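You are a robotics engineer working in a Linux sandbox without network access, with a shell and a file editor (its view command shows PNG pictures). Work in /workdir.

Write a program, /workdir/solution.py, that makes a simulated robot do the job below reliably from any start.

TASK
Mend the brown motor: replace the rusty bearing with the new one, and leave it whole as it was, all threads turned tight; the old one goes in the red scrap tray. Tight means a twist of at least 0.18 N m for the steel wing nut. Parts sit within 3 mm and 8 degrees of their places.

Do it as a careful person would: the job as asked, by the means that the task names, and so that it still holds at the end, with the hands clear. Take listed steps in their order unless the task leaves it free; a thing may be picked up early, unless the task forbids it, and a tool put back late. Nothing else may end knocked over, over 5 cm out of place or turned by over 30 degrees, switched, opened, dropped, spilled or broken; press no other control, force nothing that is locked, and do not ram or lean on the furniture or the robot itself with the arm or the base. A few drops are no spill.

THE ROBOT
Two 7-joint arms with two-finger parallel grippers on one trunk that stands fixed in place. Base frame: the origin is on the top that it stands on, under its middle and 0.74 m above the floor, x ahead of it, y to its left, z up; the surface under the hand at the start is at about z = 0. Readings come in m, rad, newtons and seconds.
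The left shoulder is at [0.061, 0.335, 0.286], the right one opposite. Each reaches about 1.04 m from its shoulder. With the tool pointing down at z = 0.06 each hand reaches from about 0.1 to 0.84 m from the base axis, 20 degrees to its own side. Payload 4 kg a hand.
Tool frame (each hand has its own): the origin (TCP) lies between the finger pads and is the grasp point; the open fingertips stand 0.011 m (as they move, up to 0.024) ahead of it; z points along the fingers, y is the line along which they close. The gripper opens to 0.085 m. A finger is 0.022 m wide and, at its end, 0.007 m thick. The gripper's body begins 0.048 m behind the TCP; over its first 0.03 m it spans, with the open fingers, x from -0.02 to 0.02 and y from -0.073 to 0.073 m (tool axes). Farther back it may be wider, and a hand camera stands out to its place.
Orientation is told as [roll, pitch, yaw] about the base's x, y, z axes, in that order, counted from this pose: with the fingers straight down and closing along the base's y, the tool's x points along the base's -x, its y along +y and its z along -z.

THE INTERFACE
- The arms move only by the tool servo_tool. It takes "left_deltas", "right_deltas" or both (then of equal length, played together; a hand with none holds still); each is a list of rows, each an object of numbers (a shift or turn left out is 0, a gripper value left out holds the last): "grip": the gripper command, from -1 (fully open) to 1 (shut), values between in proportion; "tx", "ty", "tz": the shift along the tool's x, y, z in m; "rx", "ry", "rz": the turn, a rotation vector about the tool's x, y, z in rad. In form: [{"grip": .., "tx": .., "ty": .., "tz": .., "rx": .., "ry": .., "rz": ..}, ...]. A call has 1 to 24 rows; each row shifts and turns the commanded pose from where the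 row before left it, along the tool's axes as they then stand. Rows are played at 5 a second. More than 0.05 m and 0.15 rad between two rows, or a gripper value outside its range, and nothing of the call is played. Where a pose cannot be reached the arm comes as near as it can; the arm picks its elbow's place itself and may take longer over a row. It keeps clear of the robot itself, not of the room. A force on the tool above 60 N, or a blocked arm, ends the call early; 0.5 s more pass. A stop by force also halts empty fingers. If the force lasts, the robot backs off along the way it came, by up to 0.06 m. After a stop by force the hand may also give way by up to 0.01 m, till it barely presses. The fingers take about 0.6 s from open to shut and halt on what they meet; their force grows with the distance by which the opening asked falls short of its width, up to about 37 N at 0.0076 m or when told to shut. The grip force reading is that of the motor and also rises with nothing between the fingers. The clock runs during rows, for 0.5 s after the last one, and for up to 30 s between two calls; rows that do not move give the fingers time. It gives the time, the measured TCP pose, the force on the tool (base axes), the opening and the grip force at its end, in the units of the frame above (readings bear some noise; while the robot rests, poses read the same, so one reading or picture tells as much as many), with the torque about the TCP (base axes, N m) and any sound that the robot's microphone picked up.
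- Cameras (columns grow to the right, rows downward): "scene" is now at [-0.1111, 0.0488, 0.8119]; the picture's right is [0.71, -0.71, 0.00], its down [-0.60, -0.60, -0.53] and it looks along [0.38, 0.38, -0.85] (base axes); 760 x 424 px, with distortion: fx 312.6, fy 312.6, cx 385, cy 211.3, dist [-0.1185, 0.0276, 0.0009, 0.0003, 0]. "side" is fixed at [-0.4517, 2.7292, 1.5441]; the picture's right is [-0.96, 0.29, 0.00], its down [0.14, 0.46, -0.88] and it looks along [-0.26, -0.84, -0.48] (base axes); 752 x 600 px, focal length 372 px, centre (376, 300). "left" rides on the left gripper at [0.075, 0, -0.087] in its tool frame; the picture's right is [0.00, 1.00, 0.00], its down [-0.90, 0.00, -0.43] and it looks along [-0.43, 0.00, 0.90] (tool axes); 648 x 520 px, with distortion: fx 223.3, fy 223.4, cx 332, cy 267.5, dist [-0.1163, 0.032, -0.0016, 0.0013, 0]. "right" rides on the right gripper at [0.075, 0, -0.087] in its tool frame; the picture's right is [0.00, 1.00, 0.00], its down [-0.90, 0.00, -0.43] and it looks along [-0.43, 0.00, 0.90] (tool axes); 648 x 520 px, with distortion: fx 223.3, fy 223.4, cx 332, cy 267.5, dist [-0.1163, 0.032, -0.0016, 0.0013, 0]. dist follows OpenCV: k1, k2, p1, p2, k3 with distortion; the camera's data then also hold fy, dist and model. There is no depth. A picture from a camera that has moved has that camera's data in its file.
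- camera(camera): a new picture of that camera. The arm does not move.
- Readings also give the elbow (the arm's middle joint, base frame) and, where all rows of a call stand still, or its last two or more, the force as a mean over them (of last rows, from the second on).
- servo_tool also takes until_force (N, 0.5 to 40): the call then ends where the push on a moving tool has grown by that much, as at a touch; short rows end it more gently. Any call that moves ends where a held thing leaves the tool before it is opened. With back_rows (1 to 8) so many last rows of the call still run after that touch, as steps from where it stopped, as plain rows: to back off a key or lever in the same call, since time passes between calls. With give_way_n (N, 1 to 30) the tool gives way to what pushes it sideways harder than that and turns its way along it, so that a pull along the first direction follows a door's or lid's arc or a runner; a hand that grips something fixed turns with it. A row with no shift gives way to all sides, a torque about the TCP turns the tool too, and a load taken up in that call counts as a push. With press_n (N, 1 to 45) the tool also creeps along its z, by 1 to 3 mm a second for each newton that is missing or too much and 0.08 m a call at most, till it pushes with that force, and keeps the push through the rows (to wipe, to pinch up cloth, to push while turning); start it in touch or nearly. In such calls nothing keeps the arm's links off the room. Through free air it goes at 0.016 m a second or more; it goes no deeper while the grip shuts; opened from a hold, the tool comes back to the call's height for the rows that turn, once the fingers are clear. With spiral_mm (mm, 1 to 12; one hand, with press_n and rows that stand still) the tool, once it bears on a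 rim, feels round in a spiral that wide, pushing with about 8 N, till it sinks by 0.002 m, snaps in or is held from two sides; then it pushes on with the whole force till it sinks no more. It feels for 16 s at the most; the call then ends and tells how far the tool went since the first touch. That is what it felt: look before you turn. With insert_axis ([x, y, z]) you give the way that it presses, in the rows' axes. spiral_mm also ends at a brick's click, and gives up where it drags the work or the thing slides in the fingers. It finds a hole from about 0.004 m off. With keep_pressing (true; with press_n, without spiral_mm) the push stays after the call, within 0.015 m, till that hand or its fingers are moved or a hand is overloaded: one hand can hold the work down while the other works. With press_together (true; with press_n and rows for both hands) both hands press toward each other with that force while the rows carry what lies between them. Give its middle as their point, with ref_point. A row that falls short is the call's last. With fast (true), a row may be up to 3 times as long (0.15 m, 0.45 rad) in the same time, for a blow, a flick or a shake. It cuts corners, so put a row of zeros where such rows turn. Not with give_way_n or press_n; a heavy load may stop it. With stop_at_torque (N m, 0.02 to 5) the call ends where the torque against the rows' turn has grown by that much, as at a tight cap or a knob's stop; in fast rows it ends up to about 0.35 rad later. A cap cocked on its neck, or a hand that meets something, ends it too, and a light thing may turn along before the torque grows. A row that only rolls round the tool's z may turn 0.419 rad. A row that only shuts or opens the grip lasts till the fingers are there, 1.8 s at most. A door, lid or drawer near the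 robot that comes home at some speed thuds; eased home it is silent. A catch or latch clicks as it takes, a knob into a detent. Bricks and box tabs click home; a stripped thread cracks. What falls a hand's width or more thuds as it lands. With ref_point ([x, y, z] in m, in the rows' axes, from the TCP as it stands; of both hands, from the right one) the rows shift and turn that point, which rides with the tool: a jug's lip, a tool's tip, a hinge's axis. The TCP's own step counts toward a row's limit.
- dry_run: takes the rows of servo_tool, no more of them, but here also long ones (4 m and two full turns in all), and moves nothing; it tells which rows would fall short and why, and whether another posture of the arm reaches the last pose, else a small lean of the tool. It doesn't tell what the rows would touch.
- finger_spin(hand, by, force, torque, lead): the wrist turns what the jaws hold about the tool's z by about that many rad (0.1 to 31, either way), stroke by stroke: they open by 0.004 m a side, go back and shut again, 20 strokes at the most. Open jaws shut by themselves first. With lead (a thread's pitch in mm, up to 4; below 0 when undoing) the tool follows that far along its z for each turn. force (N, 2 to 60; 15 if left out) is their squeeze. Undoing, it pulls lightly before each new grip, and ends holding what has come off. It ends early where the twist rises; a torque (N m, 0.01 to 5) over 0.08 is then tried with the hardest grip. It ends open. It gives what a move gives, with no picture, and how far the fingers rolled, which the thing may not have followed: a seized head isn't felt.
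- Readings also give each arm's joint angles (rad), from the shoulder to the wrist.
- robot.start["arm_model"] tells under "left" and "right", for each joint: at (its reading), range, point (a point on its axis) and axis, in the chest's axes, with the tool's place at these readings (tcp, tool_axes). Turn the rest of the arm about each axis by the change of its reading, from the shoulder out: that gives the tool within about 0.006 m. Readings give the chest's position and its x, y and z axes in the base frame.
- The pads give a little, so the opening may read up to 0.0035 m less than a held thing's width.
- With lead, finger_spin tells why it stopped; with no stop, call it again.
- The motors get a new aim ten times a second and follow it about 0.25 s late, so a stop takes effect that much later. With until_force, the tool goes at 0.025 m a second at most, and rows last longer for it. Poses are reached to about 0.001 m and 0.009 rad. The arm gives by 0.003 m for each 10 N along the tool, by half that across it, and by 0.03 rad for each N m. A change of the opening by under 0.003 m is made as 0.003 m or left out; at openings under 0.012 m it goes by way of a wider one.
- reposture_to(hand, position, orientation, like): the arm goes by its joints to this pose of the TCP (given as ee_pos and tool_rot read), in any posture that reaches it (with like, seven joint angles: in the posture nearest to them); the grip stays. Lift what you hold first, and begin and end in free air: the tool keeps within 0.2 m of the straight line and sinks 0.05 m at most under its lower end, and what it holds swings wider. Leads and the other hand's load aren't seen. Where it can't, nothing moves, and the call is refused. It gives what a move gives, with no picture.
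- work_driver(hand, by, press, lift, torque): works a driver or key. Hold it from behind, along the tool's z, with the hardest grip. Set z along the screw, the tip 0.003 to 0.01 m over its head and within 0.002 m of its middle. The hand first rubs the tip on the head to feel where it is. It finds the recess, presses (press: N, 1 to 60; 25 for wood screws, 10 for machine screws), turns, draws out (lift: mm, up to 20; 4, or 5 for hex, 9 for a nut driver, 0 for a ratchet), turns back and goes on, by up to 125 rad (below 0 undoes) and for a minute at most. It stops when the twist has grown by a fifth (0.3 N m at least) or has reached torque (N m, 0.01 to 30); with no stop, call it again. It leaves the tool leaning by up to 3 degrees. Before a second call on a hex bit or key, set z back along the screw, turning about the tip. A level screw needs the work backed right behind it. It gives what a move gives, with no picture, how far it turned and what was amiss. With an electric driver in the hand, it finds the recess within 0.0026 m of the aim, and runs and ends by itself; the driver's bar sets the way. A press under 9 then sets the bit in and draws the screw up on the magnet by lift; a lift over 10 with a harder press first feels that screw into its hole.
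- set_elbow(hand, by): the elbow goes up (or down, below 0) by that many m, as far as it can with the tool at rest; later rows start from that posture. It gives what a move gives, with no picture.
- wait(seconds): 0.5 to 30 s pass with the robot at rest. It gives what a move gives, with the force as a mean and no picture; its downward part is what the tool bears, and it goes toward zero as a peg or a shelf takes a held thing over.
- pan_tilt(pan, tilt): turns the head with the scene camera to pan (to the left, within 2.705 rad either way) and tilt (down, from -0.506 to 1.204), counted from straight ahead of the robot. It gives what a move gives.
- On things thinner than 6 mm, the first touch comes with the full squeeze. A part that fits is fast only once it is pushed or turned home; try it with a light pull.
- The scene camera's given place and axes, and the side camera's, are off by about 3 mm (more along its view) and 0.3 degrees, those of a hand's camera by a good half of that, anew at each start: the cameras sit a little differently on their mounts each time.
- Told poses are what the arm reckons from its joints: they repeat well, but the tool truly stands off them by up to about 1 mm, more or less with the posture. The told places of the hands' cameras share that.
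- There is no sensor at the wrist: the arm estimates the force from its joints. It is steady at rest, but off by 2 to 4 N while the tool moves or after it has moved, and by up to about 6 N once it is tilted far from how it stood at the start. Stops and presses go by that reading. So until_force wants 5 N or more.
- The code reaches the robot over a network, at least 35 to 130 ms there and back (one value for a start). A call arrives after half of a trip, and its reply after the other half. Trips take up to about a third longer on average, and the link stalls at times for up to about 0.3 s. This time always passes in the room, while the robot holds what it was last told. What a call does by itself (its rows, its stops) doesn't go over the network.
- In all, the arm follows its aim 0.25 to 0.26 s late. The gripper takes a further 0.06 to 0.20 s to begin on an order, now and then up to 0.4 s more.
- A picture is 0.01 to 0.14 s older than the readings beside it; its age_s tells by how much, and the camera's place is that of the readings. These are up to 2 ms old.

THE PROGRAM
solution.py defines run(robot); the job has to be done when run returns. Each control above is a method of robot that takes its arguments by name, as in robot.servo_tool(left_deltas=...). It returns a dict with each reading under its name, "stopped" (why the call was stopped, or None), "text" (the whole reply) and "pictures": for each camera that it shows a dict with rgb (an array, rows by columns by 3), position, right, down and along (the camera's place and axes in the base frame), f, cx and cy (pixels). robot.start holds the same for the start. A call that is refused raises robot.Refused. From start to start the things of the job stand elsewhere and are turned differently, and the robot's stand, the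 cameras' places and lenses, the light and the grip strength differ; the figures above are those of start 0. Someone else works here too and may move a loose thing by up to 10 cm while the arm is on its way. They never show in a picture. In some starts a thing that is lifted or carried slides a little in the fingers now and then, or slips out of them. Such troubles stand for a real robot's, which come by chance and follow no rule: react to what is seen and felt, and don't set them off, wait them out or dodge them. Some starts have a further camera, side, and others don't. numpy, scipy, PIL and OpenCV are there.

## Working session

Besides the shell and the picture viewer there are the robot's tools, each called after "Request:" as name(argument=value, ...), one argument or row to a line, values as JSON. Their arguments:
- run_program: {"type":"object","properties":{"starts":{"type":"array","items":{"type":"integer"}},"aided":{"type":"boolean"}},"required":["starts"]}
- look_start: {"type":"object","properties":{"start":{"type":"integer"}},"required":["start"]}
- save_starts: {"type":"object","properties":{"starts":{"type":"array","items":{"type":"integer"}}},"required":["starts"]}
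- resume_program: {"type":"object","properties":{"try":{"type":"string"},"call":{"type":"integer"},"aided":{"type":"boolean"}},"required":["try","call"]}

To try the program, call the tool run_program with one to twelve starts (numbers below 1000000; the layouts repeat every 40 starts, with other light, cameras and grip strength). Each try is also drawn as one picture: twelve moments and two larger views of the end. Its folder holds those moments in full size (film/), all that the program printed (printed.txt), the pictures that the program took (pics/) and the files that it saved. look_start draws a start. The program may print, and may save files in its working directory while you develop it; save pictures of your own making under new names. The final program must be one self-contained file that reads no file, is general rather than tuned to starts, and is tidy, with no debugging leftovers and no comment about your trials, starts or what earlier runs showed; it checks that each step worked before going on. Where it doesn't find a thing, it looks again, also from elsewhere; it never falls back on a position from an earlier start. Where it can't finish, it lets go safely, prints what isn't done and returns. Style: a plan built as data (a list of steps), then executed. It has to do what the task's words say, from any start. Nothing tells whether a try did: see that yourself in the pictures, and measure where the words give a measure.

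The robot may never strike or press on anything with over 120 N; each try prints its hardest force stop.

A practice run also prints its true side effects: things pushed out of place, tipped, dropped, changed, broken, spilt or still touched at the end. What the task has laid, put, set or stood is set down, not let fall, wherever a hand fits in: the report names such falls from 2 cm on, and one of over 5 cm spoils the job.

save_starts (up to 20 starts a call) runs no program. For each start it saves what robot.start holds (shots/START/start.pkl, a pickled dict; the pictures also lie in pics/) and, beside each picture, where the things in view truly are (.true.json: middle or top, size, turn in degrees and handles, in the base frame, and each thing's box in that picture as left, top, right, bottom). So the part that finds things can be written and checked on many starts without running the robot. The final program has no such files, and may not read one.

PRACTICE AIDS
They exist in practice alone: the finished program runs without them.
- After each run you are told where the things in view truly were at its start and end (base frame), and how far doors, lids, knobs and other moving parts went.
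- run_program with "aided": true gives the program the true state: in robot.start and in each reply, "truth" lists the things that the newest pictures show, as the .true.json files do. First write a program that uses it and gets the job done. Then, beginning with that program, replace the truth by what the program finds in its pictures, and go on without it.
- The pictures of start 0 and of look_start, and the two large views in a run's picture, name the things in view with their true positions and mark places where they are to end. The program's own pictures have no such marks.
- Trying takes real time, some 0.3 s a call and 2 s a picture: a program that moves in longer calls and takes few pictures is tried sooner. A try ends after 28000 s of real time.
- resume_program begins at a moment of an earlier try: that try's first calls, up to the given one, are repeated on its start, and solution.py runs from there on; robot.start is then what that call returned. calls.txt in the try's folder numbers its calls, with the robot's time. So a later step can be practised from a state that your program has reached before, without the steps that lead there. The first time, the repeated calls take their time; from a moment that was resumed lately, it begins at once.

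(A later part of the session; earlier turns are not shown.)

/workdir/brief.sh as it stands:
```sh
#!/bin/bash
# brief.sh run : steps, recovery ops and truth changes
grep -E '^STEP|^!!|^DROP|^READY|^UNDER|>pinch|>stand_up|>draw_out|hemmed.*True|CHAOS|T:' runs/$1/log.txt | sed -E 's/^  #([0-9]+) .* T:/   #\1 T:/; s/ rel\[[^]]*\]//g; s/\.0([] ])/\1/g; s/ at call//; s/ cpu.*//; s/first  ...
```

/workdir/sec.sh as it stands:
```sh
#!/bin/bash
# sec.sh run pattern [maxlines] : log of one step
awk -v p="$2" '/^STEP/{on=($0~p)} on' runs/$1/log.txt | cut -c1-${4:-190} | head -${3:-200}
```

```bash
cd /workdir && sed -n 1,420p src/c_job.py
```

```text
# ------------------------------------------------------------------ the job

LOOK_HEIGHT, SURVEY_HEIGHT = 0.175, 0.27
LEVEL = 0.07                # a part that leans less than this can go onto the shaft
FALLEN = 1.0                # a part that leans more than this lies on its side
TIP_IN, TIP_OUT = 0.61, -0.91       # the hand's leans when it takes such a part and when it stands it up
WRIST_SWING = 2.7           # either way from the middle of its range
TIGHT_TWIST = 0.40          # about twice what is asked for, as the reading is rough


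@dataclass
class Part:
    name: str
    kind: Kind
    foot: np.ndarray = None     # where it was last seen or felt
    turn: float = 0.0           # by which the hand has turned it; while it is held, less the hand's yaw


class Job:
    def __init__(self, robot):
        self.hand = Hand(robot)
        self.parts = {name: Part(name, kind) for name, kind in PARTS.items()}
        self.home = self.hand.easy_yaw      # the yaw with the wrist in the middle of its range
        self.motor = self.board = self.tray = self.stud_angle = None
        self.load = None                    # the part in the hand
        self.load_pose = None               # its foot and axis in the tool frame
        self.drift = np.zeros(3)            # by which the last stroke on a nut drew the hand aside

    # ---- moving

    @property
    def hang(self):
        """How far the lowest point of hand and load lies under the TCP."""
        return self.load_pose.foot[2] if self.load else Hand.FINGER_TIP

    def wrist_allows(self, yaw):
        """The nearest to a yaw that the wrist can turn."""
        return np.clip(nearest_alike(yaw, self.home, 2 * np.pi), self.home - WRIST_SWING, self.home + WRIST_SWING)

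    def on_motor(self, foot):
        return apart(foot, self.motor) < MOTOR_RADIUS and foot[2] > BOARD_TOP + 0.025

    def by_flange(self, part, foot):
        """Whether a part lies under the motor's flange, or too near it for upright fingers."""
        return (part.kind is not COVER and not self.on_motor(foot)
                and apart(foot, self.motor) < MOTOR_RADIUS + max(part.kind.radius, 0.018))

    def clear_heights(self, path):
        """The TCP heights at which hand and load pass over everything along a path."""
        if self.motor is None:
            return path[:, 2]
        things = [(self.motor, MOTOR)] + [(part.foot, part.kind) for part in self.parts.values()
                                          if part is not self.load and part.foot is not None]
        moving = self.hand.outline + ([(self.load.kind.radius, self.hang)] if self.load else [])
        heights = np.full(len(path), TRAY_RIM + self.hang)
        for foot, kind in things:
            for (radius, top), (reach, hang) in product(kind.outline, moving):
                near = apart(path, foot) < radius + reach + 0.006
                near = np.convolve(near, np.ones(3))[1:-1] > 0
                heights[near] = np.maximum(heights[near], foot[2] + top + hang)
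        return np.maximum(path[:, 2], heights + 0.011)

    def travel(self, goal, yaw, axes=None):
        """Rise clear, turn, pass over what is in the way, and come down to the goal."""
        hand = self.hand
        spacing = 0.02 if self.load else 0.035
        path = np.linspace(hand.aim, goal, 2 + int(apart(hand.place, goal) / spacing))
        path[:, 2] = self.clear_heights(path)
        hand.rise_to(path[0, 2], 0.012 if self.load else Hand.ROW_SHIFT)
        self.check_load()
        if abs(yaw - hand.yaw) > 0.4:
            hand.turn_to(yaw)
        axes = hand.axes_for(goal, yaw) if axes is None else axes
        poses = [(point, hand.axes_for(point, yaw)) for point in path[1:]] + [(goal, axes)]
        hand.go(hand.rows_through(poses, 0.025 if self.load else Hand.ROW_SHIFT) + [{}, {}])
        self.check_load()
        return axes

    def check_load(self):
        if self.load:
            self.load.foot = self.hand.place + self.hand.axes @ self.load_pose.foot
            if self.hand.opening < self.load.kind.width - 0.005:
                part, self.load = self.load, None
                part.turn += self.hand.yaw
                self.hand.wait(1.5)
                raise Setback(f"the {part.name} slipped out")

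    def open_up(self):
        """Let go of the load where it stands, and rise clear of it."""
        self.check_load()
        part, self.load = self.load, None
        part.turn += self.hand.yaw
        self.hand.grip(max(part.kind.gap, self.hand.opening + 0.011))
        self.hand.rise_to(self.hand.place[2] + 0.03, 0.015)

    # ---- looking

    def look_down(self, point, height=LOOK_HEIGHT):
        """A view from straight above the point."""
        self.travel(at_height(point, height) + polar(Hand.CAMERA_OUT, self.home), self.home)
        view = self.hand.view()
        if self.board:
            self.board.update(view)
        return view

    def survey_points(self):
        return [self.board.point(along, BOARD_MIDDLE[1]) for along in (-0.16, 0.16)]

    def stud(self, index):
        return self.motor + polar(STUD_CIRCLE, self.stud_angle + index * THIRD)

    def measure_motor(self, view):
        """The motor stands loose and may have been nudged: find its axis again."""
        cover = self.parts["cover"]
        kind = COVER if cover is not self.load and self.seated(cover) else MOTOR
        rough = best_match([view], kind.bands, kind.face, at_height(self.motor, kind.seat), 0.02, 0.001)
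        pose = fit_edges([view], kind.edges, rough, 2)
        if pose.score < 0.3:
            raise Setback("the motor is not to be seen where it was")
        self.motor = at_height(pose.foot, 0)

    def measure_studs(self, view, bands, height):
        angle, clearness = threefold_angle(view, bands, at_height(self.motor, height))
        if clearness < 0.1:
            raise Setback("the studs are not to be seen")
        self.stud_angle = nearest_alike(angle, self.stud_angle or angle, THIRD)

    def seated(self, part):
        return (apart(part.foot, self.motor) < 0.004) and abs(part.foot[2] - part.kind.seat) < 0.003

    def may_lie(self, part, feet):
        """Where a part can be: on or beside the board, or on the motor."""
        off_axis = apart(feet, self.motor)
        on_top = (off_axis < MOTOR_RADIUS) & (off_axis > (0.06 if part.kind is NUT else -1))
        raised = feet[..., 2] > BOARD_TOP + 0.02
        return np.where(raised, on_top, off_axis > 0.08) & (self.board.inset(feet) > -0.04)

    def vantage(self, part, foot):
        """Where to look down from: straight above a part, unless the flange may hide it."""
        return foot + 0.1 * way(self.motor, foot) if self.by_flange(part, foot) else foot

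    def find_by_rings(self, part, view, span):
        """The pose of a round part that stands about upright, seen from two sides; or None."""
        kind = part.kind
        if not kind.bands:
            return None
        pose = best_match([view], kind.bands, kind.face, view.place, span, 0.001,
                          sorted({BOARD_TOP, MOTOR.seat, STUD_TOP, kind.seat}),
                          allowed=lambda feet: self.may_lie(part, feet))
        if pose.score < 0.6 * CLEAR_BANDS:
            return None
        vantage = self.vantage(part, pose.foot)
        views = [view if apart(view.place, vantage) < 0.03 else self.look_down(vantage),
                 self.look_down(vantage + polar(-0.07, self.home))]
        step = 0.001 if kind is COVER else 0.0004
        pose = best_match(views, kind.bands, kind.face, pose.foot, 0.025, 2.5 * step,
                          np.arange(0.001, max(kind.seat, STUD_TOP) + 0.01, 0.004))
        middle = pose.foot
        for axes in (TILTED_AXES if kind is NEW_BEARING else [UP], None):
            pose = best_match(views, kind.bands, kind.face, middle, 0.004, step,
                              middle[2] + np.arange(-0.003, 0.0031, 0.001 if axes is None else 0.003),
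                              axes or [pose.axis])
            middle = pose.foot + kind.face * (pose.axis - UP)
        if pose.score < CLEAR_BANDS:
            return None
        if kind.edges:
            pose = fit_edges(views, kind.edges, pose, 5)
            if pose.score < 0.45:
                return None
        return self.at_rest(part, pose)

    def shape_guesses(self, part, view, span):
        """The places in a view where a part's shape shows best."""
        kind, guesses = part.kind, []
        blob = (Band(kind.shape.feature, 0, 0.55 * kind.radius, 1),
                Band(kind.shape.feature, 1.15 * kind.radius, 1.4 * kind.radius, -1))
        taken = [(other.foot, other.kind.radius) for other in self.parts.values()
                 if other is not part and other.foot is not None and apart(other.foot, self.motor) > 0.01]

        def allowed(feet):
            return np.all([self.may_lie(part, feet)] + [apart(feet, foot) > radius for foot, radius in taken], 0)

        for _ in range(5):
            spot = best_match([view], blob, kind.face, view.place, span, 0.001, (BOARD_TOP, NUT.seat),
                              allowed=allowed)
            if spot.score > CLEAR_BANDS:
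                taken.append((spot.foot, kind.radius))
                guesses.append(fit_shape(view, kind, spot.foot, 0.008))
        guesses.sort(key=lambda guess: -guess.score)
        return [shape_middle(kind, guess) for guess in guesses[:2] if guess.score > 0.8 * CLEAR_SHAPE]

    def find_by_shape(self, part, view, span):
        """The pose of a part that stands or lies in any way; or None."""
        for middle in self.shape_guesses(part, view, span) if part.kind.shape else ():
            for _ in range(3):
                if not self.on_motor(middle):
                    middle[2] = self.floor_at(middle)
                vantage = self.vantage(part, middle)
                view = view if apart(view.place, vantage) < 0.006 else self.look_down(vantage)
                pose = fit_shape(view, part.kind, middle, 0.02)
                before, middle = middle, shape_middle(part.kind, pose)
                if pose.score < 0.8 * CLEAR_SHAPE or apart(before, middle) < 0.004:
                    break
            if pose.score > CLEAR_SHAPE and self.may_lie(part, middle):
                return pose
        return None

    def floor_at(self, point):
        return BOARD_TOP if self.board.inset(point) > -0.003 else 0.0

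    def at_rest(self, part, pose):
        """The pose of a part that lies about flat on something whose height is known."""
        on_axis = apart(pose.foot, self.motor) < 0.004
        floor = part.kind.seat if on_axis else BOARD_TOP
        doubt = 0.0025 if part.kind.edges else 0.01
        if abs(pose.foot[2] - floor) < doubt and tilt_of(pose.axis) < (3 if on_axis else 1) * LEVEL:
            return Pose(at_height(pose.foot + part.kind.face * pose.axis, floor), UP, pose.score)
        return pose

    def locate(self, part):
        """Find a part: first where it was last, then all over the board."""
        outlooks = [(part.foot, LOOK_HEIGHT, 0.12)] if part.foot is not None else []
        outlooks += [(point, SURVEY_HEIGHT, 0.22) for point in self.survey_points()]
        outlooks += [(self.board.point(along, across), LOOK_HEIGHT, 0.15)
                     for along in (-0.15, 0.0, 0.2) for across in (0.12, -0.12)]
        for point, height, span in outlooks:
            view = self.look_down(point, height)
            pose = self.find_by_rings(part, view, span) or self.find_by_shape(part, view, span)
            if pose:
                part.foot = pose.foot
                return pose
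        raise Setback(f"the {part.name} is not to be found")

    def locate_tray(self):
        outlooks = [(self.tray, 0.2)] if self.tray is not None else []
        for point, height in outlooks + [(point, SURVEY_HEIGHT) for point in self.survey_points()]:
            view = self.look_down(point, height)
            self.tray = find_tray(view, view.place, 0.3)
            if self.tray is not None:
                return view
        raise Setback("the red tray is not to be found")

    def inspect_load(self):
        """See how the load sits in the fingers; tell whether it is level with the tool."""
        hand, kind = self.hand, self.load.kind
        view = hand.view()
        view.shows_hand = True
        foot, axis = hand.place + hand.axes @ self.load_pose.foot, hand.axes @ self.load_pose.axis
        rough = best_match([view], kind.bands, kind.face, foot, 0.012, 0.0006,
                           foot[2] + np.arange(-0.012, 0.0061, 0.002), [axis])
        pose = fit_edges([view], kind.edges, rough, 5)
        if pose.score < 0.3:
            return view, False
        self.load_pose = Pose(hand.axes.T @ (pose.foot - hand.place), hand.axes.T @ pose.axis, pose.score)
        return view, tilt_of(-self.load_pose.axis) < LEVEL

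    # ---- taking and laying down

    def discs(self, but):
        """Centres and radii of the motor and of the parts other than this one."""
        return [(self.motor, MOTOR_RADIUS + 0.005)] + [
            (part.foot, part.kind.radius) for part in self.parts.values()
            if part is not but and part.foot is not None]

    def free_spot(self, part, reserved=()):
        """A bare place on the board for a part, near where it is and easy to reach."""
        board, kind = self.board, part.kind
        points = board.points
        room = board.room(self.discs(part) + list(reserved))
        margin = 0.004 if kind is COVER else max(0.03, kind.gap / 2 + 0.02 - kind.radius)
        spare = room - kind.radius - margin
        inset = board.inset(points) - (0.7 * kind.radius if kind is COVER else kind.radius + 0.03)
        reach = apart(points, self.hand.shoulder)
        merit = (np.minimum(spare, 0.02) + 0.4 * np.minimum(inset, 0.03) + 0.15 * np.minimum(inset, 0.09) - 0.1 * apart(points, part.foot)
                 + 5 * np.minimum(spare, 0) + 3 * np.minimum(inset, 0)
                 - 3 * np.maximum(0.31 - reach, 0) - 1.5 * np.maximum(reach - 0.67, 0))
        index = np.unravel_index(merit.argmax(), merit.shape)
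        if room[index] < kind.radius or inset[index] < -0.02:
            raise Setback(f"there is no room for the {part.name}")
        return points[index]

    def finger_room(self, part, foot, yaws, gap):
        """For each yaw, how near the open fingers come to a part's neighbours."""
        room = self.board.room(self.discs(part), but=(foot, part.kind.radius + 0.004))
        fingers = np.stack([foot + polar(side * (gap / 2 + out), yaws + np.pi / 2) + polar(along, yaws)
                            for side in (1, -1) for out in (0, 0.012, 0.025) for along in (-0.011, 0, 0.011)])
        return np.minimum(self.board.read(room, fingers).min(0), 0.012)

    def roomiest_yaw(self, part, pose, gap):
        """The yaw that keeps the fingers off the neighbours and across a leaning part's slope."""
        yaws = self.home + np.arange(-1.9, 1.91, 0.05)
        slope = np.abs(polar(1, yaws + np.pi / 2) @ pose.axis) * (tilt_of(pose.axis) > LEVEL)
        overhang = np.maximum(-self.board.inset(pose.foot - polar(Hand.CAMERA_OUT, yaws)), 0)
        return yaws[np.argmax(self.finger_room(part, pose.foot, yaws, gap) - 0.1 * slope - 0.03 * overhang
                              - 0.001 * np.abs(yaws - self.home))]

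    def grip_yaw(self, part, pose):
        if part.kind is NUT:
            return nearest_alike(pose.heading + np.pi / 2, self.home, np.pi)
        if part.kind is COVER or self.seated(part):
            return self.home
        return self.roomiest_yaw(part, pose, part.kind.gap)

    def close_on(self, part, pose, yaw):
        """Come down round a part and take hold of it."""
        hand, kind = self.hand, part.kind
        place = pose.foot + kind.face / 2 * (pose.axis - UP) + kind.hang * UP
        floor = BOARD_TOP if self.board.inset(place) > -0.017 else 0.0
        place[2] = max(place[2], floor + Hand.FINGER_TIP)
        hand.grip(kind.gap)
        above = place + 0.025 * UP
        axes = self.travel(above, yaw, hand.axes_for(place, yaw))
        hand.settle(above, axes)
        if hand.feel_down(place[2], 0.005, force=8):
            if hand.place[2] > place[2] + 0.003:
                raise Setback(f"the fingers met something beside the {part.name}")
            hand.rise_to(hand.place[2] + 0.003)
        else:
            hand.settle(place, axes)
        hand.grip(kind.squeeze)
        if abs(hand.opening - kind.width) > 0.004:
            hand.grip(kind.gap)
            raise Setback(f"the fingers missed the {part.name}")
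        self.note_load(part, pose)

    def note_load(self, part, pose):
        to_tool = self.hand.axes.T
        self.load = part
        part.turn -= self.hand.yaw
        self.load_pose = Pose(to_tool @ (pose.foot - self.hand.place) * [1, 0, 1], to_tool @ pose.axis, 0)

    def comes_free(self, pull):
        """Try what the fingers hold with a short pull."""
        hand, height = self.hand, self.hand.place[2]
        hand.go([{"tz": -pull}, {}])
        free = hand.place[2] - height > 0.0025
        if not free:
            hand.go([{"tz": pull}])
        return free

    def take(self, part):
        pose = self.make_ready(part)
        self.close_on(part, pose, self.grip_yaw(part, pose))
        if not self.comes_free(0.006):
            self.open_up()
            raise Setback(f"the {part.name} is held fast")

    def lay_down(self, spot, yaw):
        """Lower the load onto a spot till it bears, and let go."""
        hand, kind = self.hand, self.load.kind
        place = spot + self.hang * UP
        droop = kind.radius * np.sin(tilt_of(hand.axes_for(place, yaw) @ self.load_pose.axis))
        self.travel(place + (droop + 0.018) * UP, yaw, hand.axes_for(place, yaw))
        touched = hand.feel_down(place[2] - 0.012, 0.003)
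        self.check_load()
        if not touched or hand.place[2] > place[2] + droop + 0.014:
            raise Setback(f"the {self.load.name} does not come to rest on its spot")
        part = self.load
        self.open_up()
        part.foot = np.array(spot)

    def park(self):
        """Lay the load on the board, leaving room for the cover if that is still to come."""
        cover = self.parts["cover"]
        coming = cover is not self.load and self.on_motor(cover.foot)
        reserved = [(self.free_spot(cover), COVER.radius)] if coming else []
        self.lay_down(self.free_spot(self.load, reserved), self.home)

    # ---- parts that lie awkwardly

    def make_ready(self, part):
        """Find a part, and see to it that it stands upright with room for the fingers."""
        for _ in range(7):
            pose = self.locate(part)
            if self.by_flange(part, pose.foot):
                self.draw_out(part, pose)
            elif tilt_of(pose.axis) > FALLEN:
                self.stand_up(part, pose)
            elif part.kind is NUT and self.hemmed_in(part, pose):
                self.pinch(part, pose, self.roomiest_yaw(part, pose, NUT.shape.width + 0.012))
                self.park()
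            else:
                return pose
        raise Setback(f"the {part.name} cannot be got upright and in the open")

    def hemmed_in(self, nut, pose):
        return (not self.on_motor(pose.foot)
                and self.finger_room(nut, pose.foot, self.grip_yaw(nut, pose), 0.012) == 0)

    def pinch(self, part, pose, yaw, lean=0.0):
        """Take a part by its waist with the corners of the fingertips, however it lies."""
        hand, kind = self.hand, part.kind
        floor = shape_middle(kind, pose)[2]
        waist = pose.foot + kind.shape.waist * pose.axis
        side = np.copysign(Hand.FINGER_WIDTH / 2, lean)
        corner = at_height(waist - polar(side * (1 - abs(lean) / 0.7), yaw), max(floor - 0.0005, waist[2] - 0.012))
        axes = hand.axes_for(waist, yaw, lean)
        place = corner - axes @ [side, 0, hand.tip_at(kind.shape.width)]
        gap = kind.shape.width + 0.014
        hand.grip(gap)
        start = place - 0.06 * axes[:, 2]
        hand.settle(start, self.travel(start, yaw, axes))
        if not hand.play(hand.rows_through([(place, axes)], 0.005) + [{}], until_force=8):
            hand.settle(place, axes)
        hand.grip(kind.squeeze)
        if hand.opening < kind.width - 0.004:
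            hand.grip(gap)
            hand.play(hand.rows_through([(start, axes)], 0.015))
            raise Setback(f"the fingers missed the {part.name}")
        self.note_load(part, Pose(at_height(waist, floor), UP, 0))

    def draw_out(self, part, pose):
        """Reach in under the flange, draw a part out and lay it in the open."""
        hand, outward = self.hand, way(self.motor, pose.foot)
        yaw = nearest_alike(angle_of(outward), self.home, np.pi)
        self.pinch(part, pose, yaw, -0.35 * polar(1, yaw) @ outward)
        lifted = hand.aim + 0.003 * UP
        clear = MOTOR_RADIUS + part.kind.radius + 0.015 - apart(pose.foot, self.motor)
        hand.go(hand.rows_through([(lifted, hand.aim_axes), (lifted + clear * outward, hand.aim_axes)], 0.005))
        self.park()
```

```bash
cd /workdir && sed -n 420,790p src/c_job.py; cat dev/ed.py dev/lib.py
```

```text
        self.park()

    def tipping_room(self, room, spots, yaw):
        """What is to spare, of room and of reach, for the hand to lean both ways over spots."""
        board, hand = self.board, self.hand
        line = np.stack([spots + polar(out, yaw) for out in np.linspace(-0.12, 0.15, 10)])
        spare = [board.read(room, line).min(0) - 0.045, board.inset(line).min(0) + 0.03, board.inset(spots) - 0.07]
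        spare += [hand.spare_reach(spots + 0.03 * UP + hand.back_for(yaw, lean)) for lean in (TIP_IN, TIP_OUT)]
        return np.minimum(np.min(spare, 0), 0.02)

    def tipping_place(self, part, foot, own_yaw):
        """A spot and a yaw for tipping a part: its own, if those will do."""
        hand, spots = self.hand, self.board.points[::5, ::5].reshape(-1, 3)
        room = self.board.room(self.discs(part), but=(foot, part.kind.radius + 0.015))
        choices = [(self.tipping_room(room, foot, own_yaw) + 0.02, foot, own_yaw)] * (abs(own_yaw - self.home) < 1.8)
        for yaw in self.home + np.arange(-1.6, 1.61, 0.2):
            merit = self.tipping_room(room, spots, yaw) - 0.02 * apart(spots, foot)
            choices.append((merit.max(), spots[merit.argmax()], yaw))
        for merit, spot, yaw in sorted(choices, key=lambda choice: -choice[0]):
            low = at_height(spot, BOARD_TOP + 0.02)
            if merit > -0.03 and hand.reaches([(low, hand.axes_for(low, yaw, lean)) for lean in (0, TIP_IN, TIP_OUT)]):
                return spot, yaw
        raise Setback(f"there is no room to stand the {part.name} up")

    def stand_up(self, part, pose):
        """Tip a fallen part toward upright, or first carry it to where there is room for that."""
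        hand, own_yaw = self.hand, nearest_alike(pose.heading + np.pi, self.home, 2 * np.pi)
        spot, yaw = self.tipping_place(part, pose.foot, own_yaw)
        if spot is not pose.foot:
            flip = np.pi * (abs(own_yaw - self.home) > WRIST_SWING)
            self.pinch(part, pose, self.wrist_allows(own_yaw + flip))
            return self.lay_down(spot, self.wrist_allows(yaw + flip))
        share = min(tilt_of(pose.axis) / (TIP_IN - TIP_OUT), 1)
        self.pinch(part, pose, yaw, share * TIP_IN)
        hand.rise_to(BOARD_TOP + 0.06, 0.012)
        hand.settle(hand.aim, hand.axes_for(hand.aim, yaw, share * TIP_OUT))
        if not hand.feel_down(BOARD_TOP + 0.01, 0.003):
            raise Setback(f"the {part.name} does not come down on the board")
        self.open_up()

    # ---- the steps

    def survey(self):
        """Find the motor, calibrate the camera on it, and map the board."""
        hand = self.hand
        start = hand.place
        for shift in [np.zeros(3)] + list(polar(0.15, self.home + np.pi + np.array([0, 1.3, -1.3]))):
            self.travel(at_height(start + shift, max(start[2], 0.3)), self.home)
            view = hand.view()
            self.motor, gains = find_motor(view, view.place, 0.35)
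            if self.motor is not None:
                break
        else:
            raise Setback("the motor is not to be found")
        hand.gains = hand.gains * gains
        views = [self.look_down(self.motor, 0.3)]
        self.home = hand.yaw + hand.wrist
        for turn in (-2.35, -0.8, 0.8, 2.35):
            self.travel(at_height(self.motor, LOOK_HEIGHT), self.home + turn)
            views.append(hand.view())
        views.append(self.look_down(self.motor))
        mount, self.motor, miss = fit_mount(views, at_height(self.motor, COVER.seat), hand.mount)
        if miss > 0.6:
            raise Setback("the views of the motor do not agree")
        hand.mount = mount
        self.board = Board(self.motor, views)
        self.measure_studs(views[-1], HUB_BANDS, NUT.seat + NUT.face)
        for part in self.parts.values():
            if part.kind is not NEW_BEARING:
                part.foot = at_height(self.motor, part.kind.seat)
        for index, name in enumerate(NUT_NAMES):
            self.parts[name].foot = at_height(self.stud(index), NUT.seat)
        self.map_board()

    def map_board(self):
        for point in self.survey_points():
            self.look_down(point, SURVEY_HEIGHT)

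    def take_off(self, name):
        part = self.parts[name]
        self.take(part)
        self.park()
        if self.on_motor(self.locate(part).foot):
            raise Setback(f"the {name} is still on the motor")

    def scrap(self, name):
        part = self.parts[name]
        self.locate_tray()
        self.take(part)
        outward = way(self.hand.shoulder, self.tray)
        yaw = nearest_alike(angle_of(outward), self.home, np.pi)
        self.travel(at_height(self.tray, 0.16) + 0.03 * polar(1, yaw), yaw)
        tray = find_tray(self.hand.view(), self.tray, 0.2)
        if tray is None:
            self.locate_tray()
        self.tray = self.tray if tray is None else tray
        self.lay_down(self.tray + 0.008 * outward, yaw)
        view = self.locate_tray()
        seen = best_match([view], part.kind.bands, part.kind.face, self.tray, 0.04, 0.001)
        if seen.score < CLEAR_BANDS:
            raise Setback(f"the {name} is not to be seen in the tray")
        part.foot = seen.foot

    def take_level(self, part):
        """Take a part; if it leans in the fingers, lay it flat and take it again."""
        for _ in range(3):
            self.take(part)
            self.hand.rise_to(self.hand.place[2] + 0.02, 0.012)
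            if self.inspect_load()[1]:
                return
            self.park()
        raise Setback(f"the {part.name} does not sit level in the fingers")

    def hold_over_shaft(self, yaw):
        """Bring the load's bore over the shaft and the cover's holes over the studs."""
        hand, kind = self.hand, self.load.kind
        high = at_height(self.motor, SHAFT_TOP + 0.012 + self.hang)
        self.travel(high, yaw)
        view, level = self.inspect_load()
        if not level:
            raise Setback(f"the {self.load.name} has shifted in the fingers")
        if kind is COVER:
            foot, axis = hand.place + hand.axes @ self.load_pose.foot, hand.axes @ self.load_pose.axis
            holes, clearness = threefold_angle(view, HOLE_BANDS, foot + 0.0015 * axis, axis)
            if clearness < 0.05:
                raise Setback("the cover's holes are not to be seen")
            yaw = hand.yaw + nearest_alike(self.stud_angle - holes, 0, THIRD)
        else:
            self.measure_motor(view)
        axes = hand.axes_for(high, yaw)
        for height in (SHAFT_TOP + 0.012, kind.entry + 0.006):
            hand.settle(at_height(self.motor, height) - axes @ self.load_pose.foot, axes)

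    def slide_home(self):
        """Lower the load along the shaft onto its seat, feeling for the way where it catches."""
        hand, kind = self.hand, self.load.kind
        yaw, nudges = hand.yaw, [0.012, -0.012, 0.024, -0.024, 0.038, -0.038]
        stages = [(kind.entry - 0.006, 0.002), (max(kind.seat, STUD_TOP) + 0.005, 0.005), (kind.seat - 0.008, 0.002)]
        for _ in range(9):
            for height, step in stages:
                if hand.place[2] > height + self.hang + 0.001 and hand.feel_down(height + self.hang, step):
                    break
            self.check_load()
            foot = self.load.foot[2]
            if foot < kind.seat + 0.003:
                return
            if kind is COVER and abs(foot - STUD_TOP) < 0.004:
                if not nudges:
                    break
                hand.rise_to(STUD_TOP + 0.004 + self.hang)
                place = at_height(self.motor, STUD_TOP + 0.004)
                axes = hand.axes_for(hand.place, yaw + nudges.pop(0))
                hand.settle(place - axes @ self.load_pose.foot, axes)
            else:
                hand.feel_round()
                self.check_load()
                if self.load.foot[2] > foot - 0.002:
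                    break
        raise Setback(f"the {self.load.name} does not go down onto its seat")

    def put_on(self, name):
        part = self.parts[name]
        view = self.look_down(self.motor)
        self.measure_motor(view)
        if part.kind is COVER and not self.on_motor(part.foot):
            self.measure_studs(view, STUD_BANDS, STUD_TOP - 0.003)
        if part.foot is None or not self.on_motor(part.foot) or not self.seated_as_seen(part):
            self.take_level(part)
            self.hold_over_shaft(self.wrist_allows(-part.turn))
            self.slide_home()
            self.open_up()
            if not self.seated_as_seen(part):
                raise Setback(f"the {name} is not on its seat")

    def seated_as_seen(self, part):
        self.locate(part)
        return self.seated(part)

    def look_at_stud(self, nut):
        """A view from straight above a nut's stud, and the nut's pose if it sits on it."""
        self.measure_motor(self.look_down(self.motor))
        height = np.clip(nut.foot[2], NUT.seat, NUT.seat + THREAD_LENGTH)
        stud = at_height(self.stud(NUT_NAMES.index(nut.name)), height)
        view = self.look_down(stud)
        pose = fit_shape(view, NUT, stud, 0.006, tilts=[0])
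        return view, pose if pose.score > CLEAR_SHAPE and apart(pose.foot, stud) < 0.004 else None

    def grip_nut_on_stud(self, nut):
        """Take hold of a nut on its stud; tell whether it is there."""
        _, pose = self.look_at_stud(nut)
        if pose:
            nut.foot = at_height(pose.foot, NUT.seat)       # should this grip miss, the next goes deeper
            self.close_on(nut, pose, self.grip_yaw(nut, pose))
            nut.foot, self.load = pose.foot, None
        return bool(pose)

    def stroke(self, nut, turn, step=Hand.ROW_ROLL, **options):
        """Turn the held nut, counter-clockwise for a turn over zero; tell whether that was stopped."""
        hand, place, yaw = self.hand, self.hand.place, self.hand.yaw
        stopped = hand.play(hand.roll_rows(turn, step), **options)
        self.drift = at_height(hand.place - place, 0)
        nut.foot[2] += THREAD_PITCH * (hand.yaw - yaw) / (2 * np.pi)
        if abs(hand.opening - NUT.width) > 0.004:
            raise Setback(f"the fingers lost the {nut.name}")
        return stopped

    def regrip(self, nut, turn):
        """Go back over the wings and take hold anew, nearer to where the stud drew the hand."""
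        hand, lift = self.hand, 0.018
        height = np.clip(nut.foot[2], NUT.seat, NUT.seat + THREAD_LENGTH) + NUT.hang
        along, across, _ = (hand.axes.T @ self.drift / 2).tolist()
        hand.go([hand.grip_row(NUT.gap), {"tx": along, "ty": across, "tz": -lift}] + hand.roll_rows(turn)
                + [{"tz": float(lift + hand.aim[2] - height)}, {}, hand.grip_row(0)])

    def unscrew(self, name):
        hand, nut = self.hand, self.parts[name]
        if not self.grip_nut_on_stud(nut):
            return self.take_off_stray(nut)
        turn = self.home + np.pi / 2 - hand.yaw
        for _ in range(24):
            if self.stroke(nut, turn):
                raise Setback(hand.reading["stopped"])
            height = hand.place[2]
            if nut.foot[2] > NUT.seat + 0.8 * THREAD_LENGTH and self.comes_free(0.004):
                self.note_load(nut, Pose(hand.place - (height - NUT.seat - THREAD_LENGTH) * UP, UP, 0))
                return self.park()
            turn = np.pi
            self.regrip(nut, -turn)
        raise Setback(f"the {name} does not come off")

    def take_off_stray(self, nut):
        foot = self.locate(nut).foot
        if self.on_motor(foot):
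            if apart(foot, self.stud(NUT_NAMES.index(nut.name))) < 0.004:
                raise Setback(f"the {nut.name} is still on its stud")
            self.take(nut)
            self.park()

    def set_on_stud(self, name):
        hand, nut = self.hand, self.parts[name]
        view, pose = self.look_at_stud(nut)
        if pose:
            nut.foot = at_height(pose.foot, NUT.seat + THREAD_LENGTH)
            return
        stud = best_match([view], STUD_BANDS, 0, at_height(self.stud(NUT_NAMES.index(name)), STUD_TOP), 0.004, 0.0001)
        if stud.score < 0.06:
            raise Setback(f"the stud of the {name} is not to be seen")
        self.take(nut)
        axes = self.travel(stud.foot + (0.01 + self.hang) * UP, hand.yaw)
        for along, across in NUT_TRIES:
            hand.settle(stud.foot + 0.003 * UP + axes @ ([along, across, 0] - self.load_pose.foot), axes)
            hand.feel_down(NUT.seat + THREAD_LENGTH - 0.004 + self.hang, 0.0015, force=5)
            self.check_load()
            if abs(nut.foot[2] - NUT.seat - THREAD_LENGTH) < 0.003:
                self.open_up()
                nut.foot = at_height(stud.foot, NUT.seat + THREAD_LENGTH)
                return
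            hand.rise_to(STUD_TOP + 0.003 + self.hang)
        raise Setback(f"the {name} does not go onto its stud")

    def tighten(self, name):
        hand, nut = self.hand, self.parts[name]
        if not self.grip_nut_on_stud(nut):
            self.set_on_stud(name)
            raise Setback(f"the {name} was not on its stud")
        turn = self.home - np.pi / 2 - hand.yaw
        for _ in range(20):
            step = Hand.ROW_ROLL if nut.foot[2] > NUT.seat + 0.001 else 0.14
            if self.stroke(nut, turn, step, stop_at_torque=0.33) or hand.twist > TIGHT_TWIST:
                if self.pull_tight(nut):
                    break
            turn = nearest_alike(0, self.home + np.pi / 2 - hand.yaw, np.pi)
            self.regrip(nut, turn)
            turn = self.home - np.pi / 2 - hand.yaw
        else:
            raise Setback(f"the {name} does not get tight")
        hand.grip(NUT.gap)
        hand.rise_to(hand.place[2] + 0.03, 0.015)
        if nut.foot[2] > NUT.seat + 0.0012:
            raise Setback(f"the {name} jams before it is down")
        nut.foot[2] = NUT.seat

    def pull_tight(self, nut):
        """Turn on in small steps till several readings agree that the nut is tight."""
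        twists = [self.hand.twist]
        for _ in range(14):
            self.stroke(nut, -0.06)
            twists.append(self.hand.twist)
            if len(twists) >= 3 and np.mean(twists[-3:]) > TIGHT_TWIST:
                return True
            if len(twists) >= 5 and np.mean(twists) < 0.1:
                break
        return False

    def recover(self):
        """Get back to an empty hand, clear of the work."""
        hand = self.hand
        hand.wait(0.5)
        self.check_load()
        if self.load:
            self.park()
        elif hand.place[2] < LOOK_HEIGHT:
            hand.grip(min(hand.opening + 0.012, Hand.FULL_OPENING))
            hand.rise_to(LOOK_HEIGHT, 0.02)

    def withdraw(self):
        """Set down whatever is still held, and raise the hand clear."""
        hand = self.hand
        if self.load:
            hand.feel_down(self.hang - 0.005, 0.005)
            hand.play([hand.grip_row(max(self.load.kind.gap, hand.opening + 0.011))])
        hand.play(hand.rows_to_height(max(hand.aim[2], SURVEY_HEIGHT), 0.02))


# ------------------------------------------------------------------ the plan

NUT_NAMES = ["first wing nut", "second wing nut", "third wing nut"]
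NUT_TRIES = 0.001 * np.array(sorted(product(range(-2, 3), repeat=2), key=np.linalg.norm)[:13])
PARTS = {"canopy": CANOPY, "cover": COVER, "rusty bearing": RUSTY_BEARING, "new bearing": NEW_BEARING,
         **{name: NUT for name in NUT_NAMES}}

Step = namedtuple("Step", "text action arguments")
PLAN = [
    Step("find the motor", Job.survey, ()),
    Step("take the canopy off", Job.take_off, ("canopy",)),
    *[Step(f"take the {name} off", Job.unscrew, (name,)) for name in NUT_NAMES],
    Step("look for room for the cover", Job.map_board, ()),
    Step("take the cover off", Job.take_off, ("cover",)),
    Step("lay the rusty bearing in the red tray", Job.scrap, ("rusty bearing",)),
    Step("fit the new bearing", Job.put_on, ("new bearing",)),
    Step("put the cover back", Job.put_on, ("cover",)),
    *[step for name in NUT_NAMES for step in (
        Step(f"set the {name} on its stud", Job.set_on_stud, (name,)),
        Step(f"turn the {name} tight", Job.tighten, (name,)))],
    Step("put the canopy back", Job.put_on, ("canopy",)),
]
TRIES = 5


def carry_out(robot, job, step):
    """Try a step till it has worked; tell whether it has."""
    for _ in range(TRIES):
        try:
            step.action(job, *step.arguments)
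            return True
        except (Setback, robot.Refused) as setback:
            print(f"{step.text}: {setback}")
        for _ in range(TRIES):
            try:
                job.recover()
                break
            except (Setback, robot.Refused) as setback:
                print(f"freeing the hand: {setback}")
        else:
            return False
    return False


def run(robot):
    job = Job(robot)
    for index, step in enumerate(PLAN):
        if not carry_out(robot, job, step):
            print("Not done: " + "; ".join(left.text for left in PLAN[index:]) + ".")
            break
    else:
        print("The motor is mended.")
    job.withdraw()
class F:
    def __init__(s,n): s.p='/workdir/src/'+n+'.py'; s.s=open(s.p).read()
    def sub(s,a,b):
        assert s.s.count(a)==1,(s.s.count(a),a); s.s=s.s.replace(a,b); s.w()
    def between(s,a,b,new):
        assert s.s.count(a)==1,(s.s.count(a),a)
        i=s.s.index(a); j=s.s.index(b,i+1); s.s=s.s[:i]+new+s.s[j:]; s.w()
    def w(s): open(s.p,'w').write(s.s)
V,H,J,D=F('a_vision'),F('b_hand'),F('c_job'),F('z_dev')
import sys,pickle,json,glob,os,time
exec(open('/workdir/src/a_vision.py').read())
np.set_printoptions(precision=2,suppress=True,linewidth=200)
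def save(ims,cols,f='/workdir/v/a.png'):
    ims=[np.clip(i,0,255).astype(np.uint8) for i in ims]
    ims=[np.dstack([i]*3) if i.ndim==2 else i for i in ims]
    h=max(i.shape[0] for i in ims);w=max(i.shape[1] for i in ims)
    ims=[cv2.copyMakeBorder(i,0,h-i.shape[0]+2,0,w-i.shape[1]+2,0) for i in ims]
    while len(ims)%cols: ims.append(np.zeros_like(ims[0]))
    cv2.imwrite(f,np.vstack([np.hstack(ims[i:i+cols]) for i in range(0,len(ims),cols)])[:,:,::-1])
def startpic(n):
    s=pickle.load(open(f'/workdir/shots/{n}/start.pkl','rb'))
    d=json.load(open(f'/workdir/shots/{n}/pics/000_left.true.json'))
    return dict(s['pictures']['left'],truth=d if isinstance(d,list) else d.get('things',d))
def pk(f): return pickle.load(open('/workdir/runs/'+f+'.pkl','rb'))
def truth(p,name): return [t for t in p['truth'] if name in t['name'] and 'centre' in t]
def ortho(v,c,half,res,f='rgb'): return v.sample(f,plane_grid(np.array(c,float),UP,int(half/res),res))[::-1]
def vw(run,n):
    p=pickle.load(open(f'/workdir/runs/{run}/v{n}.pkl','rb')); p['rgb']=cv2.imdecode(p['png'],1)
    v=View(p,p['mount'],p['gains']); v.p=p; v.n=n; return v
def nviews(run): return len(glob.glob(f'/workdir/runs/{run}/v*.pkl'))
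def crop(v,pt,half=0.03,size=240,f='rgb'):
    pt=np.array(pt,float); c=v.pixels(pt); h=half/v.pixel_size(pt); s=size/2/h
    M=np.array([[s,0,size/2-s*c[0]],[0,s,size/2-s*c[1]]],float)
    return cv2.warpAffine(v.features[f],M,(size,size),flags=cv2.INTER_CUBIC)
```

```bash
cd /workdir && ls runs | grep 018; for n in 5 11; do echo "=== $n"; ./brief.sh 018_start$n 150 | cut -c1-150 | head -70; done; grep -h DRY runs/018*/log.txt | head
```

```text
018_start11
018_start14
018_start15
018_start19
018_start30
018_start5
018_start7
018_start8
=== 5
STEP find the motor 0
STEP take the canopy off 33
CHAOS canopy row 0 [540.8 565.4 172.9]
   #48 T:crecan[653 601 21]t0y140
!! take the canopy off: CHAOS: the held thing left the tool
!! freeing the hand: the canopy slipped out
STEP take the nut off 109
!! take the nut off: there is no room for the cover
!! freeing the hand: there is no room for the cover
!! freeing the hand: there is no room for the cover
!! freeing the hand: there is no room for the cover
!! freeing the hand: there is no room for the cover
!! freeing the hand: there is no room for the cover
!! Not done: take the nut off; take the second wing nut off; take the third wing nut off; look for room for the cover; take the cover off; lay the rus
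=== 11
STEP find the motor 0
STEP take the canopy off 33
STEP take the nut off 56
CHAOS nut row 5 [635.9 681.9 54.1]
   #104 T:stenut[631 680 18]t0y165
!! take the nut off: CHAOS: the held thing left the tool
!! freeing the hand: the nut slipped out
STEP take the second wing nut off 121
   #133 T:ceimot[519 590 71]t0y-134
STEP take the third wing nut off 168
   #211 T:ceimot[519 589 71]t0y-135
STEP look for room for the cover 218
STEP take the cover off 225
CHAOS cover row 1 [519.7 589.9 150.2]
   #238 T:motcov[519 589 72]t0y-134
!! take the cover off: CHAOS: the held thing left the tool
!! freeing the hand: the cover slipped out
   #255 T:ceimot[519 589 71]t0y-134
STEP lay the rusty bearing in the red tray 268
CHAOS rusty bearing row 7 [419 534.9 119.8]
   #286 T:rusbea[450 551 54]t0y-112
!! lay the rusty bearing in the red tray: CHAOS: the held thing left the tool
!! freeing the hand: the rusty bearing slipped out
   #313 T:rusbea[265 453 41]t4y-91
   #314 T:rusbea[266 454 19]t2y-90
   #315 T:rusbea[266 454 19]t0y-90
STEP fit the new bearing 319
STEP put the cover back 360
   #371 T:motcov[451 384 33]t0y-134
   #373 T:motcov[459 377 33]t0y-132
!! put the cover back: the fingers missed the cover
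CHAOS cover row 12 [518.7 589.8 193]
   #400 T:motcov[502 534 108]t38y-140
!! put the cover back: CHAOS: the held thing left the tool
!! freeing the hand: the cover slipped out
!! put the cover back: the motor is not to be seen where it was
!! put the cover back: the motor is not to be seen where it was
!! put the cover back: the motor is not to be seen where it was
!! Not done: put the cover back; set the nut on its stud; turn the first wing nut tight; set the second wing nut on its stud; turn the second wing nut
```

```bash
cd /workdir && for n in 14 15 19; do echo "=== $n"; ./brief.sh 018_start$n 150 | cut -c1-130 | tail -22; done; ./sec.sh 018_start5 'take the canopy off' 100 170 | grep -v 'best_match' | head -70
```

```text
=== 14
STEP take the nut off 58
   #95 T:ceimot[520 590 71]t0y-136
   #101 T:stenut[544 674 66]t0y-108
STEP take the second wing nut off 109
STEP take the third wing nut off 157
   #175 T:ceimot[521 590 71]t0y-135
STEP look for room for the cover 205
STEP take the cover off 212
   #225 T:motcov[465 373 47]t0y-137
   #231 T:rusbea[522 590 74]t0y-135
STEP lay the rusty bearing in the red tray 234
STEP fit the new bearing 259
STEP put the cover back 321
CHAOS cover row 17 [522.4 590.6 192.8]
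   #342 T:motcov[522 590 72]t0y-135
!! put the cover back: CHAOS: the held thing left the tool
!! freeing the hand: the cover slipped out
!! put the cover back: the motor is not to be seen where it was
!! put the cover back: the motor is not to be seen where it was
!! put the cover back: the motor is not to be seen where it was
!! put the cover back: the motor is not to be seen where it was
!! Not done: put the cover back; set the nut on its stud; turn the first wing nut tight; set the second wing nut on its stud; turn
=== 15
STEP take the nut off 98
   #125 T:ceimot[449 520 71]t0y-134
CHAOS nut row 5 [607 612.9 67.9]
   #144 T:stenut[564 609 18]t0y166
!! take the nut off: CHAOS: the held thing left the tool
!! freeing the hand: the nut slipped out
STEP take the second wing nut off 161
STEP take the third wing nut off 208
   #227 T:ceimot[447 520 71]t0y-135
   #251 T:ceimot[446 519 71]t0y-136
STEP look for room for the cover 256
STEP take the cover off 263
CHAOS cover row 1 [486.2 582.7 192.3]
   #279 T:motcov[495 551 108]t38y-147
!! take the cover off: CHAOS: the held thing left the tool
!! freeing the hand: the cover slipped out
   #298 T:rusbea[446 519 74]t0y-135
!! take the cover off: the cover is not to be found
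!! take the cover off: the cover is not to be found
!! take the cover off: the cover is not to be found
!! take the cover off: the cover is not to be found
!! Not done: take the cover off; lay the rusty bearing in the red tray; fit the new bearing; put the cover back; set the nut on it
=== 19
   #159 T:ceimot[485 554 71]t0y-135
STEP take the third wing nut off 169
STEP look for room for the cover 219
STEP take the cover off 226
CHAOS cover row 5 [485.7 554.3 194.3]
   #239 T:motcov[485 553 72]t0y-135
!! take the cover off: CHAOS: the held thing left the tool
!! freeing the hand: the cover slipped out
STEP lay the rusty bearing in the red tray 267
CHAOS rusty bearing row 5 [382.6 499.3 121.4]
   #285 T:rusbea[414 513 54]t0y-152
!! lay the rusty bearing in the red tray: CHAOS: the held thing left the tool
!! freeing the hand: the rusty bearing slipped out
   #306 T:rusbea[413 514 54]t2y-149 ceimot[486 553 71]t0y-134
   #307 T:rusbea[413 514 54]t0y-149
!! lay the rusty bearing in the red tray: the fingers missed the rusty bearing
   #322 T:stenut[415 466 18]t0y-175
!! lay the rusty bearing in the red tray: the fingers missed the rusty bearing
   #340 T:rusbea[413 512 54]t0y-148
!! lay the rusty bearing in the red tray: the fingers missed the rusty bearing
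!! lay the rusty bearing in the red tray: the fingers missed the rusty bearing
!! Not done: lay the rusty bearing in the red tray; fit the new bearing; put the cover back; set the nut on its stud; turn the fir
STEP take the canopy off at call 33 cpu 4
 >locate canopy
  #34 46s 8r  [409.8 545.6 175.1] r-2,0,-3.020 F2,-1,-2 M0.01 o85.1  
  #36 PIC v10
  #37 50s 5r  [478.8 553.5 174.9] r-2,0,-3.020 F-1,0,-1 M0.07 o85.1  
  #39 PIC v11
 =fit_edges (v10 v11) . P([483.9 555.0 95.0] t0.0@0 s1.19 h0) 5 -> P([484.4 554.9 96.0] t0.4@173 s0.84 h0)
 =grip_yaw canopy P([484.2 554.9 96.0] t0.0@0 s0.84 h0) -> -3.0220
 >close_on canopy P([484.2 554.9 96.0] t0.0@0 s0.84 h0) -3.0220
  #40 54s 1r  [478.6 553.6 175.0] r-2,0,-3.020 F-1,0,-1 M0.06 o75.2  
  #41 55s 4r  [483.8 554.0 153.5] r-2,0,-3.020 F-1,-0,0 M0.27 o75.2  
 >settle [484.2 554.9 153.0] .
  #42 56s 2r  [484.5 554.8 153.4] r-2,0,-3.020 F0,0,-0 M0.21 o75.2  
  #43 58s 6r until_=8 [484.3 555.2 128.4] r-2,0,-3.020 F0,2,-1 M0.04 o75.2  
 >settle [484.2 554.9 128.0] .
  #44 60s 1r  [484.5 555.3 128.5] r-2,2,-3.020 F0,2,-1 M0.03 o52.4  
  #45 60s 2r  [483.9 555.4 134.9] r-2,2,-3.020 F-0,1,-2 M-0.04 o52.4  
 =comes_free 0.0060 -> True
 =free_spot cover -> [594.8 741.1 9.0]
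 =free_spot canopy (([594.8 741.1 9.0] 0.0960)) -> [654.8 585.1 9.0]
 >lay_down [654.8 585.1 9.0] -3.0220
  #46 62s 4r  [483.9 555.6 173.7] r-2,2,-3.020 F1,2,-2 M-0.11 o52.4  
CHAOS canopy row 0 [540.8 565.4 172.9]
  #48 64s 15r  [540.8 565.4 172.9] r0,0,-3.020 F-0,1,-1 M-0.04 o45.3 CHAOS: the held thing left the tool  T:crecan[653.0 601.0 21.0]t0y140 rel[112.2 35.6 -151.9]
!! take the canopy off: CHAOS: the held thing left the tool
 >recover 
  #50 67s 0r second=1.5 [540.8 565.5 173.0] r0,0,-3.020 F-0,1,-0 M-0.04 o45.3  
!! freeing the hand: the canopy slipped out
 >recover 
  #52 69s 1r  [540.8 565.4 173.0] r0,0,-3.020 F-0,1,-1 M-0.04 o57.3  
  #53 70s 1r  [540.7 565.5 175.0] r-2,0,-3.020 F-1,1,-0 M-0.10 o57.3  
 >locate canopy
  #54 71s 1r  [540.7 565.4 200.0] r-2,0,-3.020 F1,0,-1 M0.08 o57.3  
  #55 72s 6r  [465.6 556.9 175.1] r-2,0,-3.020 F-0,0,-1 M0.09 o57.3  
  #57 PIC v12
  #58 75s 1r  [466.2 556.7 200.2] r-2,0,-3.020 F-0,1,-1 M-0.11 o57.3  
  #59 77s 8r  [495.8 724.1 175.6] r-2,0,-3.020 F-0,-0,-0 M0.07 o57.3  
  #61 PIC v13
  #62 80s 5r  [564.6 731.9 175.1] r-2,0,-3.020 F1,1,1 M0.07 o57.3  
  #64 PIC v14
 =fit_shape v12 . [458.9 544.7 51.0] 0.0080 -> P([471.4 546.9 67.3] t67.6@-151 s0.56 h209)
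 =fit_shape v12 . [641.9 597.7 9.0] 0.0080 -> P([629.4 595.5 25.3] t67.6@14 s0.37 h14)
 =fit_shape v12 . [511.9 624.7 51.0] 0.0080 -> P([507.6 616.0 67.3] t67.6@78 s0.36 h78)
 =fit_shape v12 . [491.9 643.7 9.0] 0.0080 -> P([497.3 631.0 25.3] t67.6@72 s0.33 h72)
 =fit_shape v12 . [548.9 479.7 9.0] 0.0080 -> P([548.6 494.2 25.3] t67.6@-79 s0.23 h281)
  #65 86s 11r  [386.7 532.8 175.1] r-2,0,-3.020 F0,0,-1 M-0.11 o57.3  
  #67 PIC v15
 =fit_shape v15 . [461.7 541.6 51.0] 0.0200 -> P([480.6 542.7 67.3] t67.6@94 s0.27 h94)
  #68 90s 7r  [306.6 423.7 270.0] r-2,0,-3.020 F-0,1,-0 M-0.06 o57.3  
  #70 PIC v16
  #71 94s 8r  [424.4 552.5 175.2] r-2,0,-3.020 F1,-0,-2 M0.08 o57.3  
  #73 PIC v17
  #74 97s 5r  [493.7 560.3 175.8] r0,0,-3.020 F-0,2,-0 M0.02 o57.3  
  #76 PIC v18
 =fit_edges (v17 v18) . P([505.1 581.2 37.0] t0.0@0 s0.22 h0) 5 -> P([506.5 584.2 36.4] t7.3@-121 s0.18 h0)
 =fit_shape v16 . [327.5 580.2 9.0] 0.0080 -> P([337.0 589.9 25.3] t67.6@-169 s0.52 h191)
 =fit_shape v16 . [491.5 648.2 9.0] 0.0080 -> P([489.7 634.8 25.3] t67.6@89 s0.35 h89)
 =fit_shape v16 . [472.5 621.2 51.0] 0.0080 -> P([469.8 608.1 67.3] t67.6@104 s0.35 h104)
 =fit_shape v16 . [521.5 282.2 9.0] 0.0080 -> P([515.2 288.9 25.3] t67.6@-46 s0.34 h314)
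 =fit_shape v16 . [402.5 548.2 9.0] 0.0080 -> P([392.8 552.5 25.3] t67.6@-3 s0.33 h-3)
  #77 102s 1r  [493.5 561.0 199.6] r-2,0,-3.020 F0,-1,-1 M-0.06 o57.3  
  #78 105s 10r  [251.4 578.9 174.1] r-2,0,-3.020 F1,1,-2 M0.06 o57.3  
  #80 PIC v19
 =fit_shape v19 . [326.1 587.7 9.0] 0.0200 -> P([309.4 584.5 25.3] t67.6@37 s0.45 h37)
  #81 108s 4r  [244.3 582.6 174.7] r0,0,-3.020 F2,0,-0 M0.05 o57.3  
  #83 PIC v20
 =fit_shape v20 . [318.3 591.2 9.0] 0.0200 -> P([309.4 584.7 25.3] t67.6@37 s0.45 h37)
  #84 112s 12r  [534.8 647.4 270.4] r0,0,-3.020 F-0,-0,-1 M-0.01 o57.3  
  #86 PIC v21
  #87 116s 6r  [579.5 592.1 175.7] r0,0,-3.020 F-0,-0,-2 M-0.08 o57.3  
```

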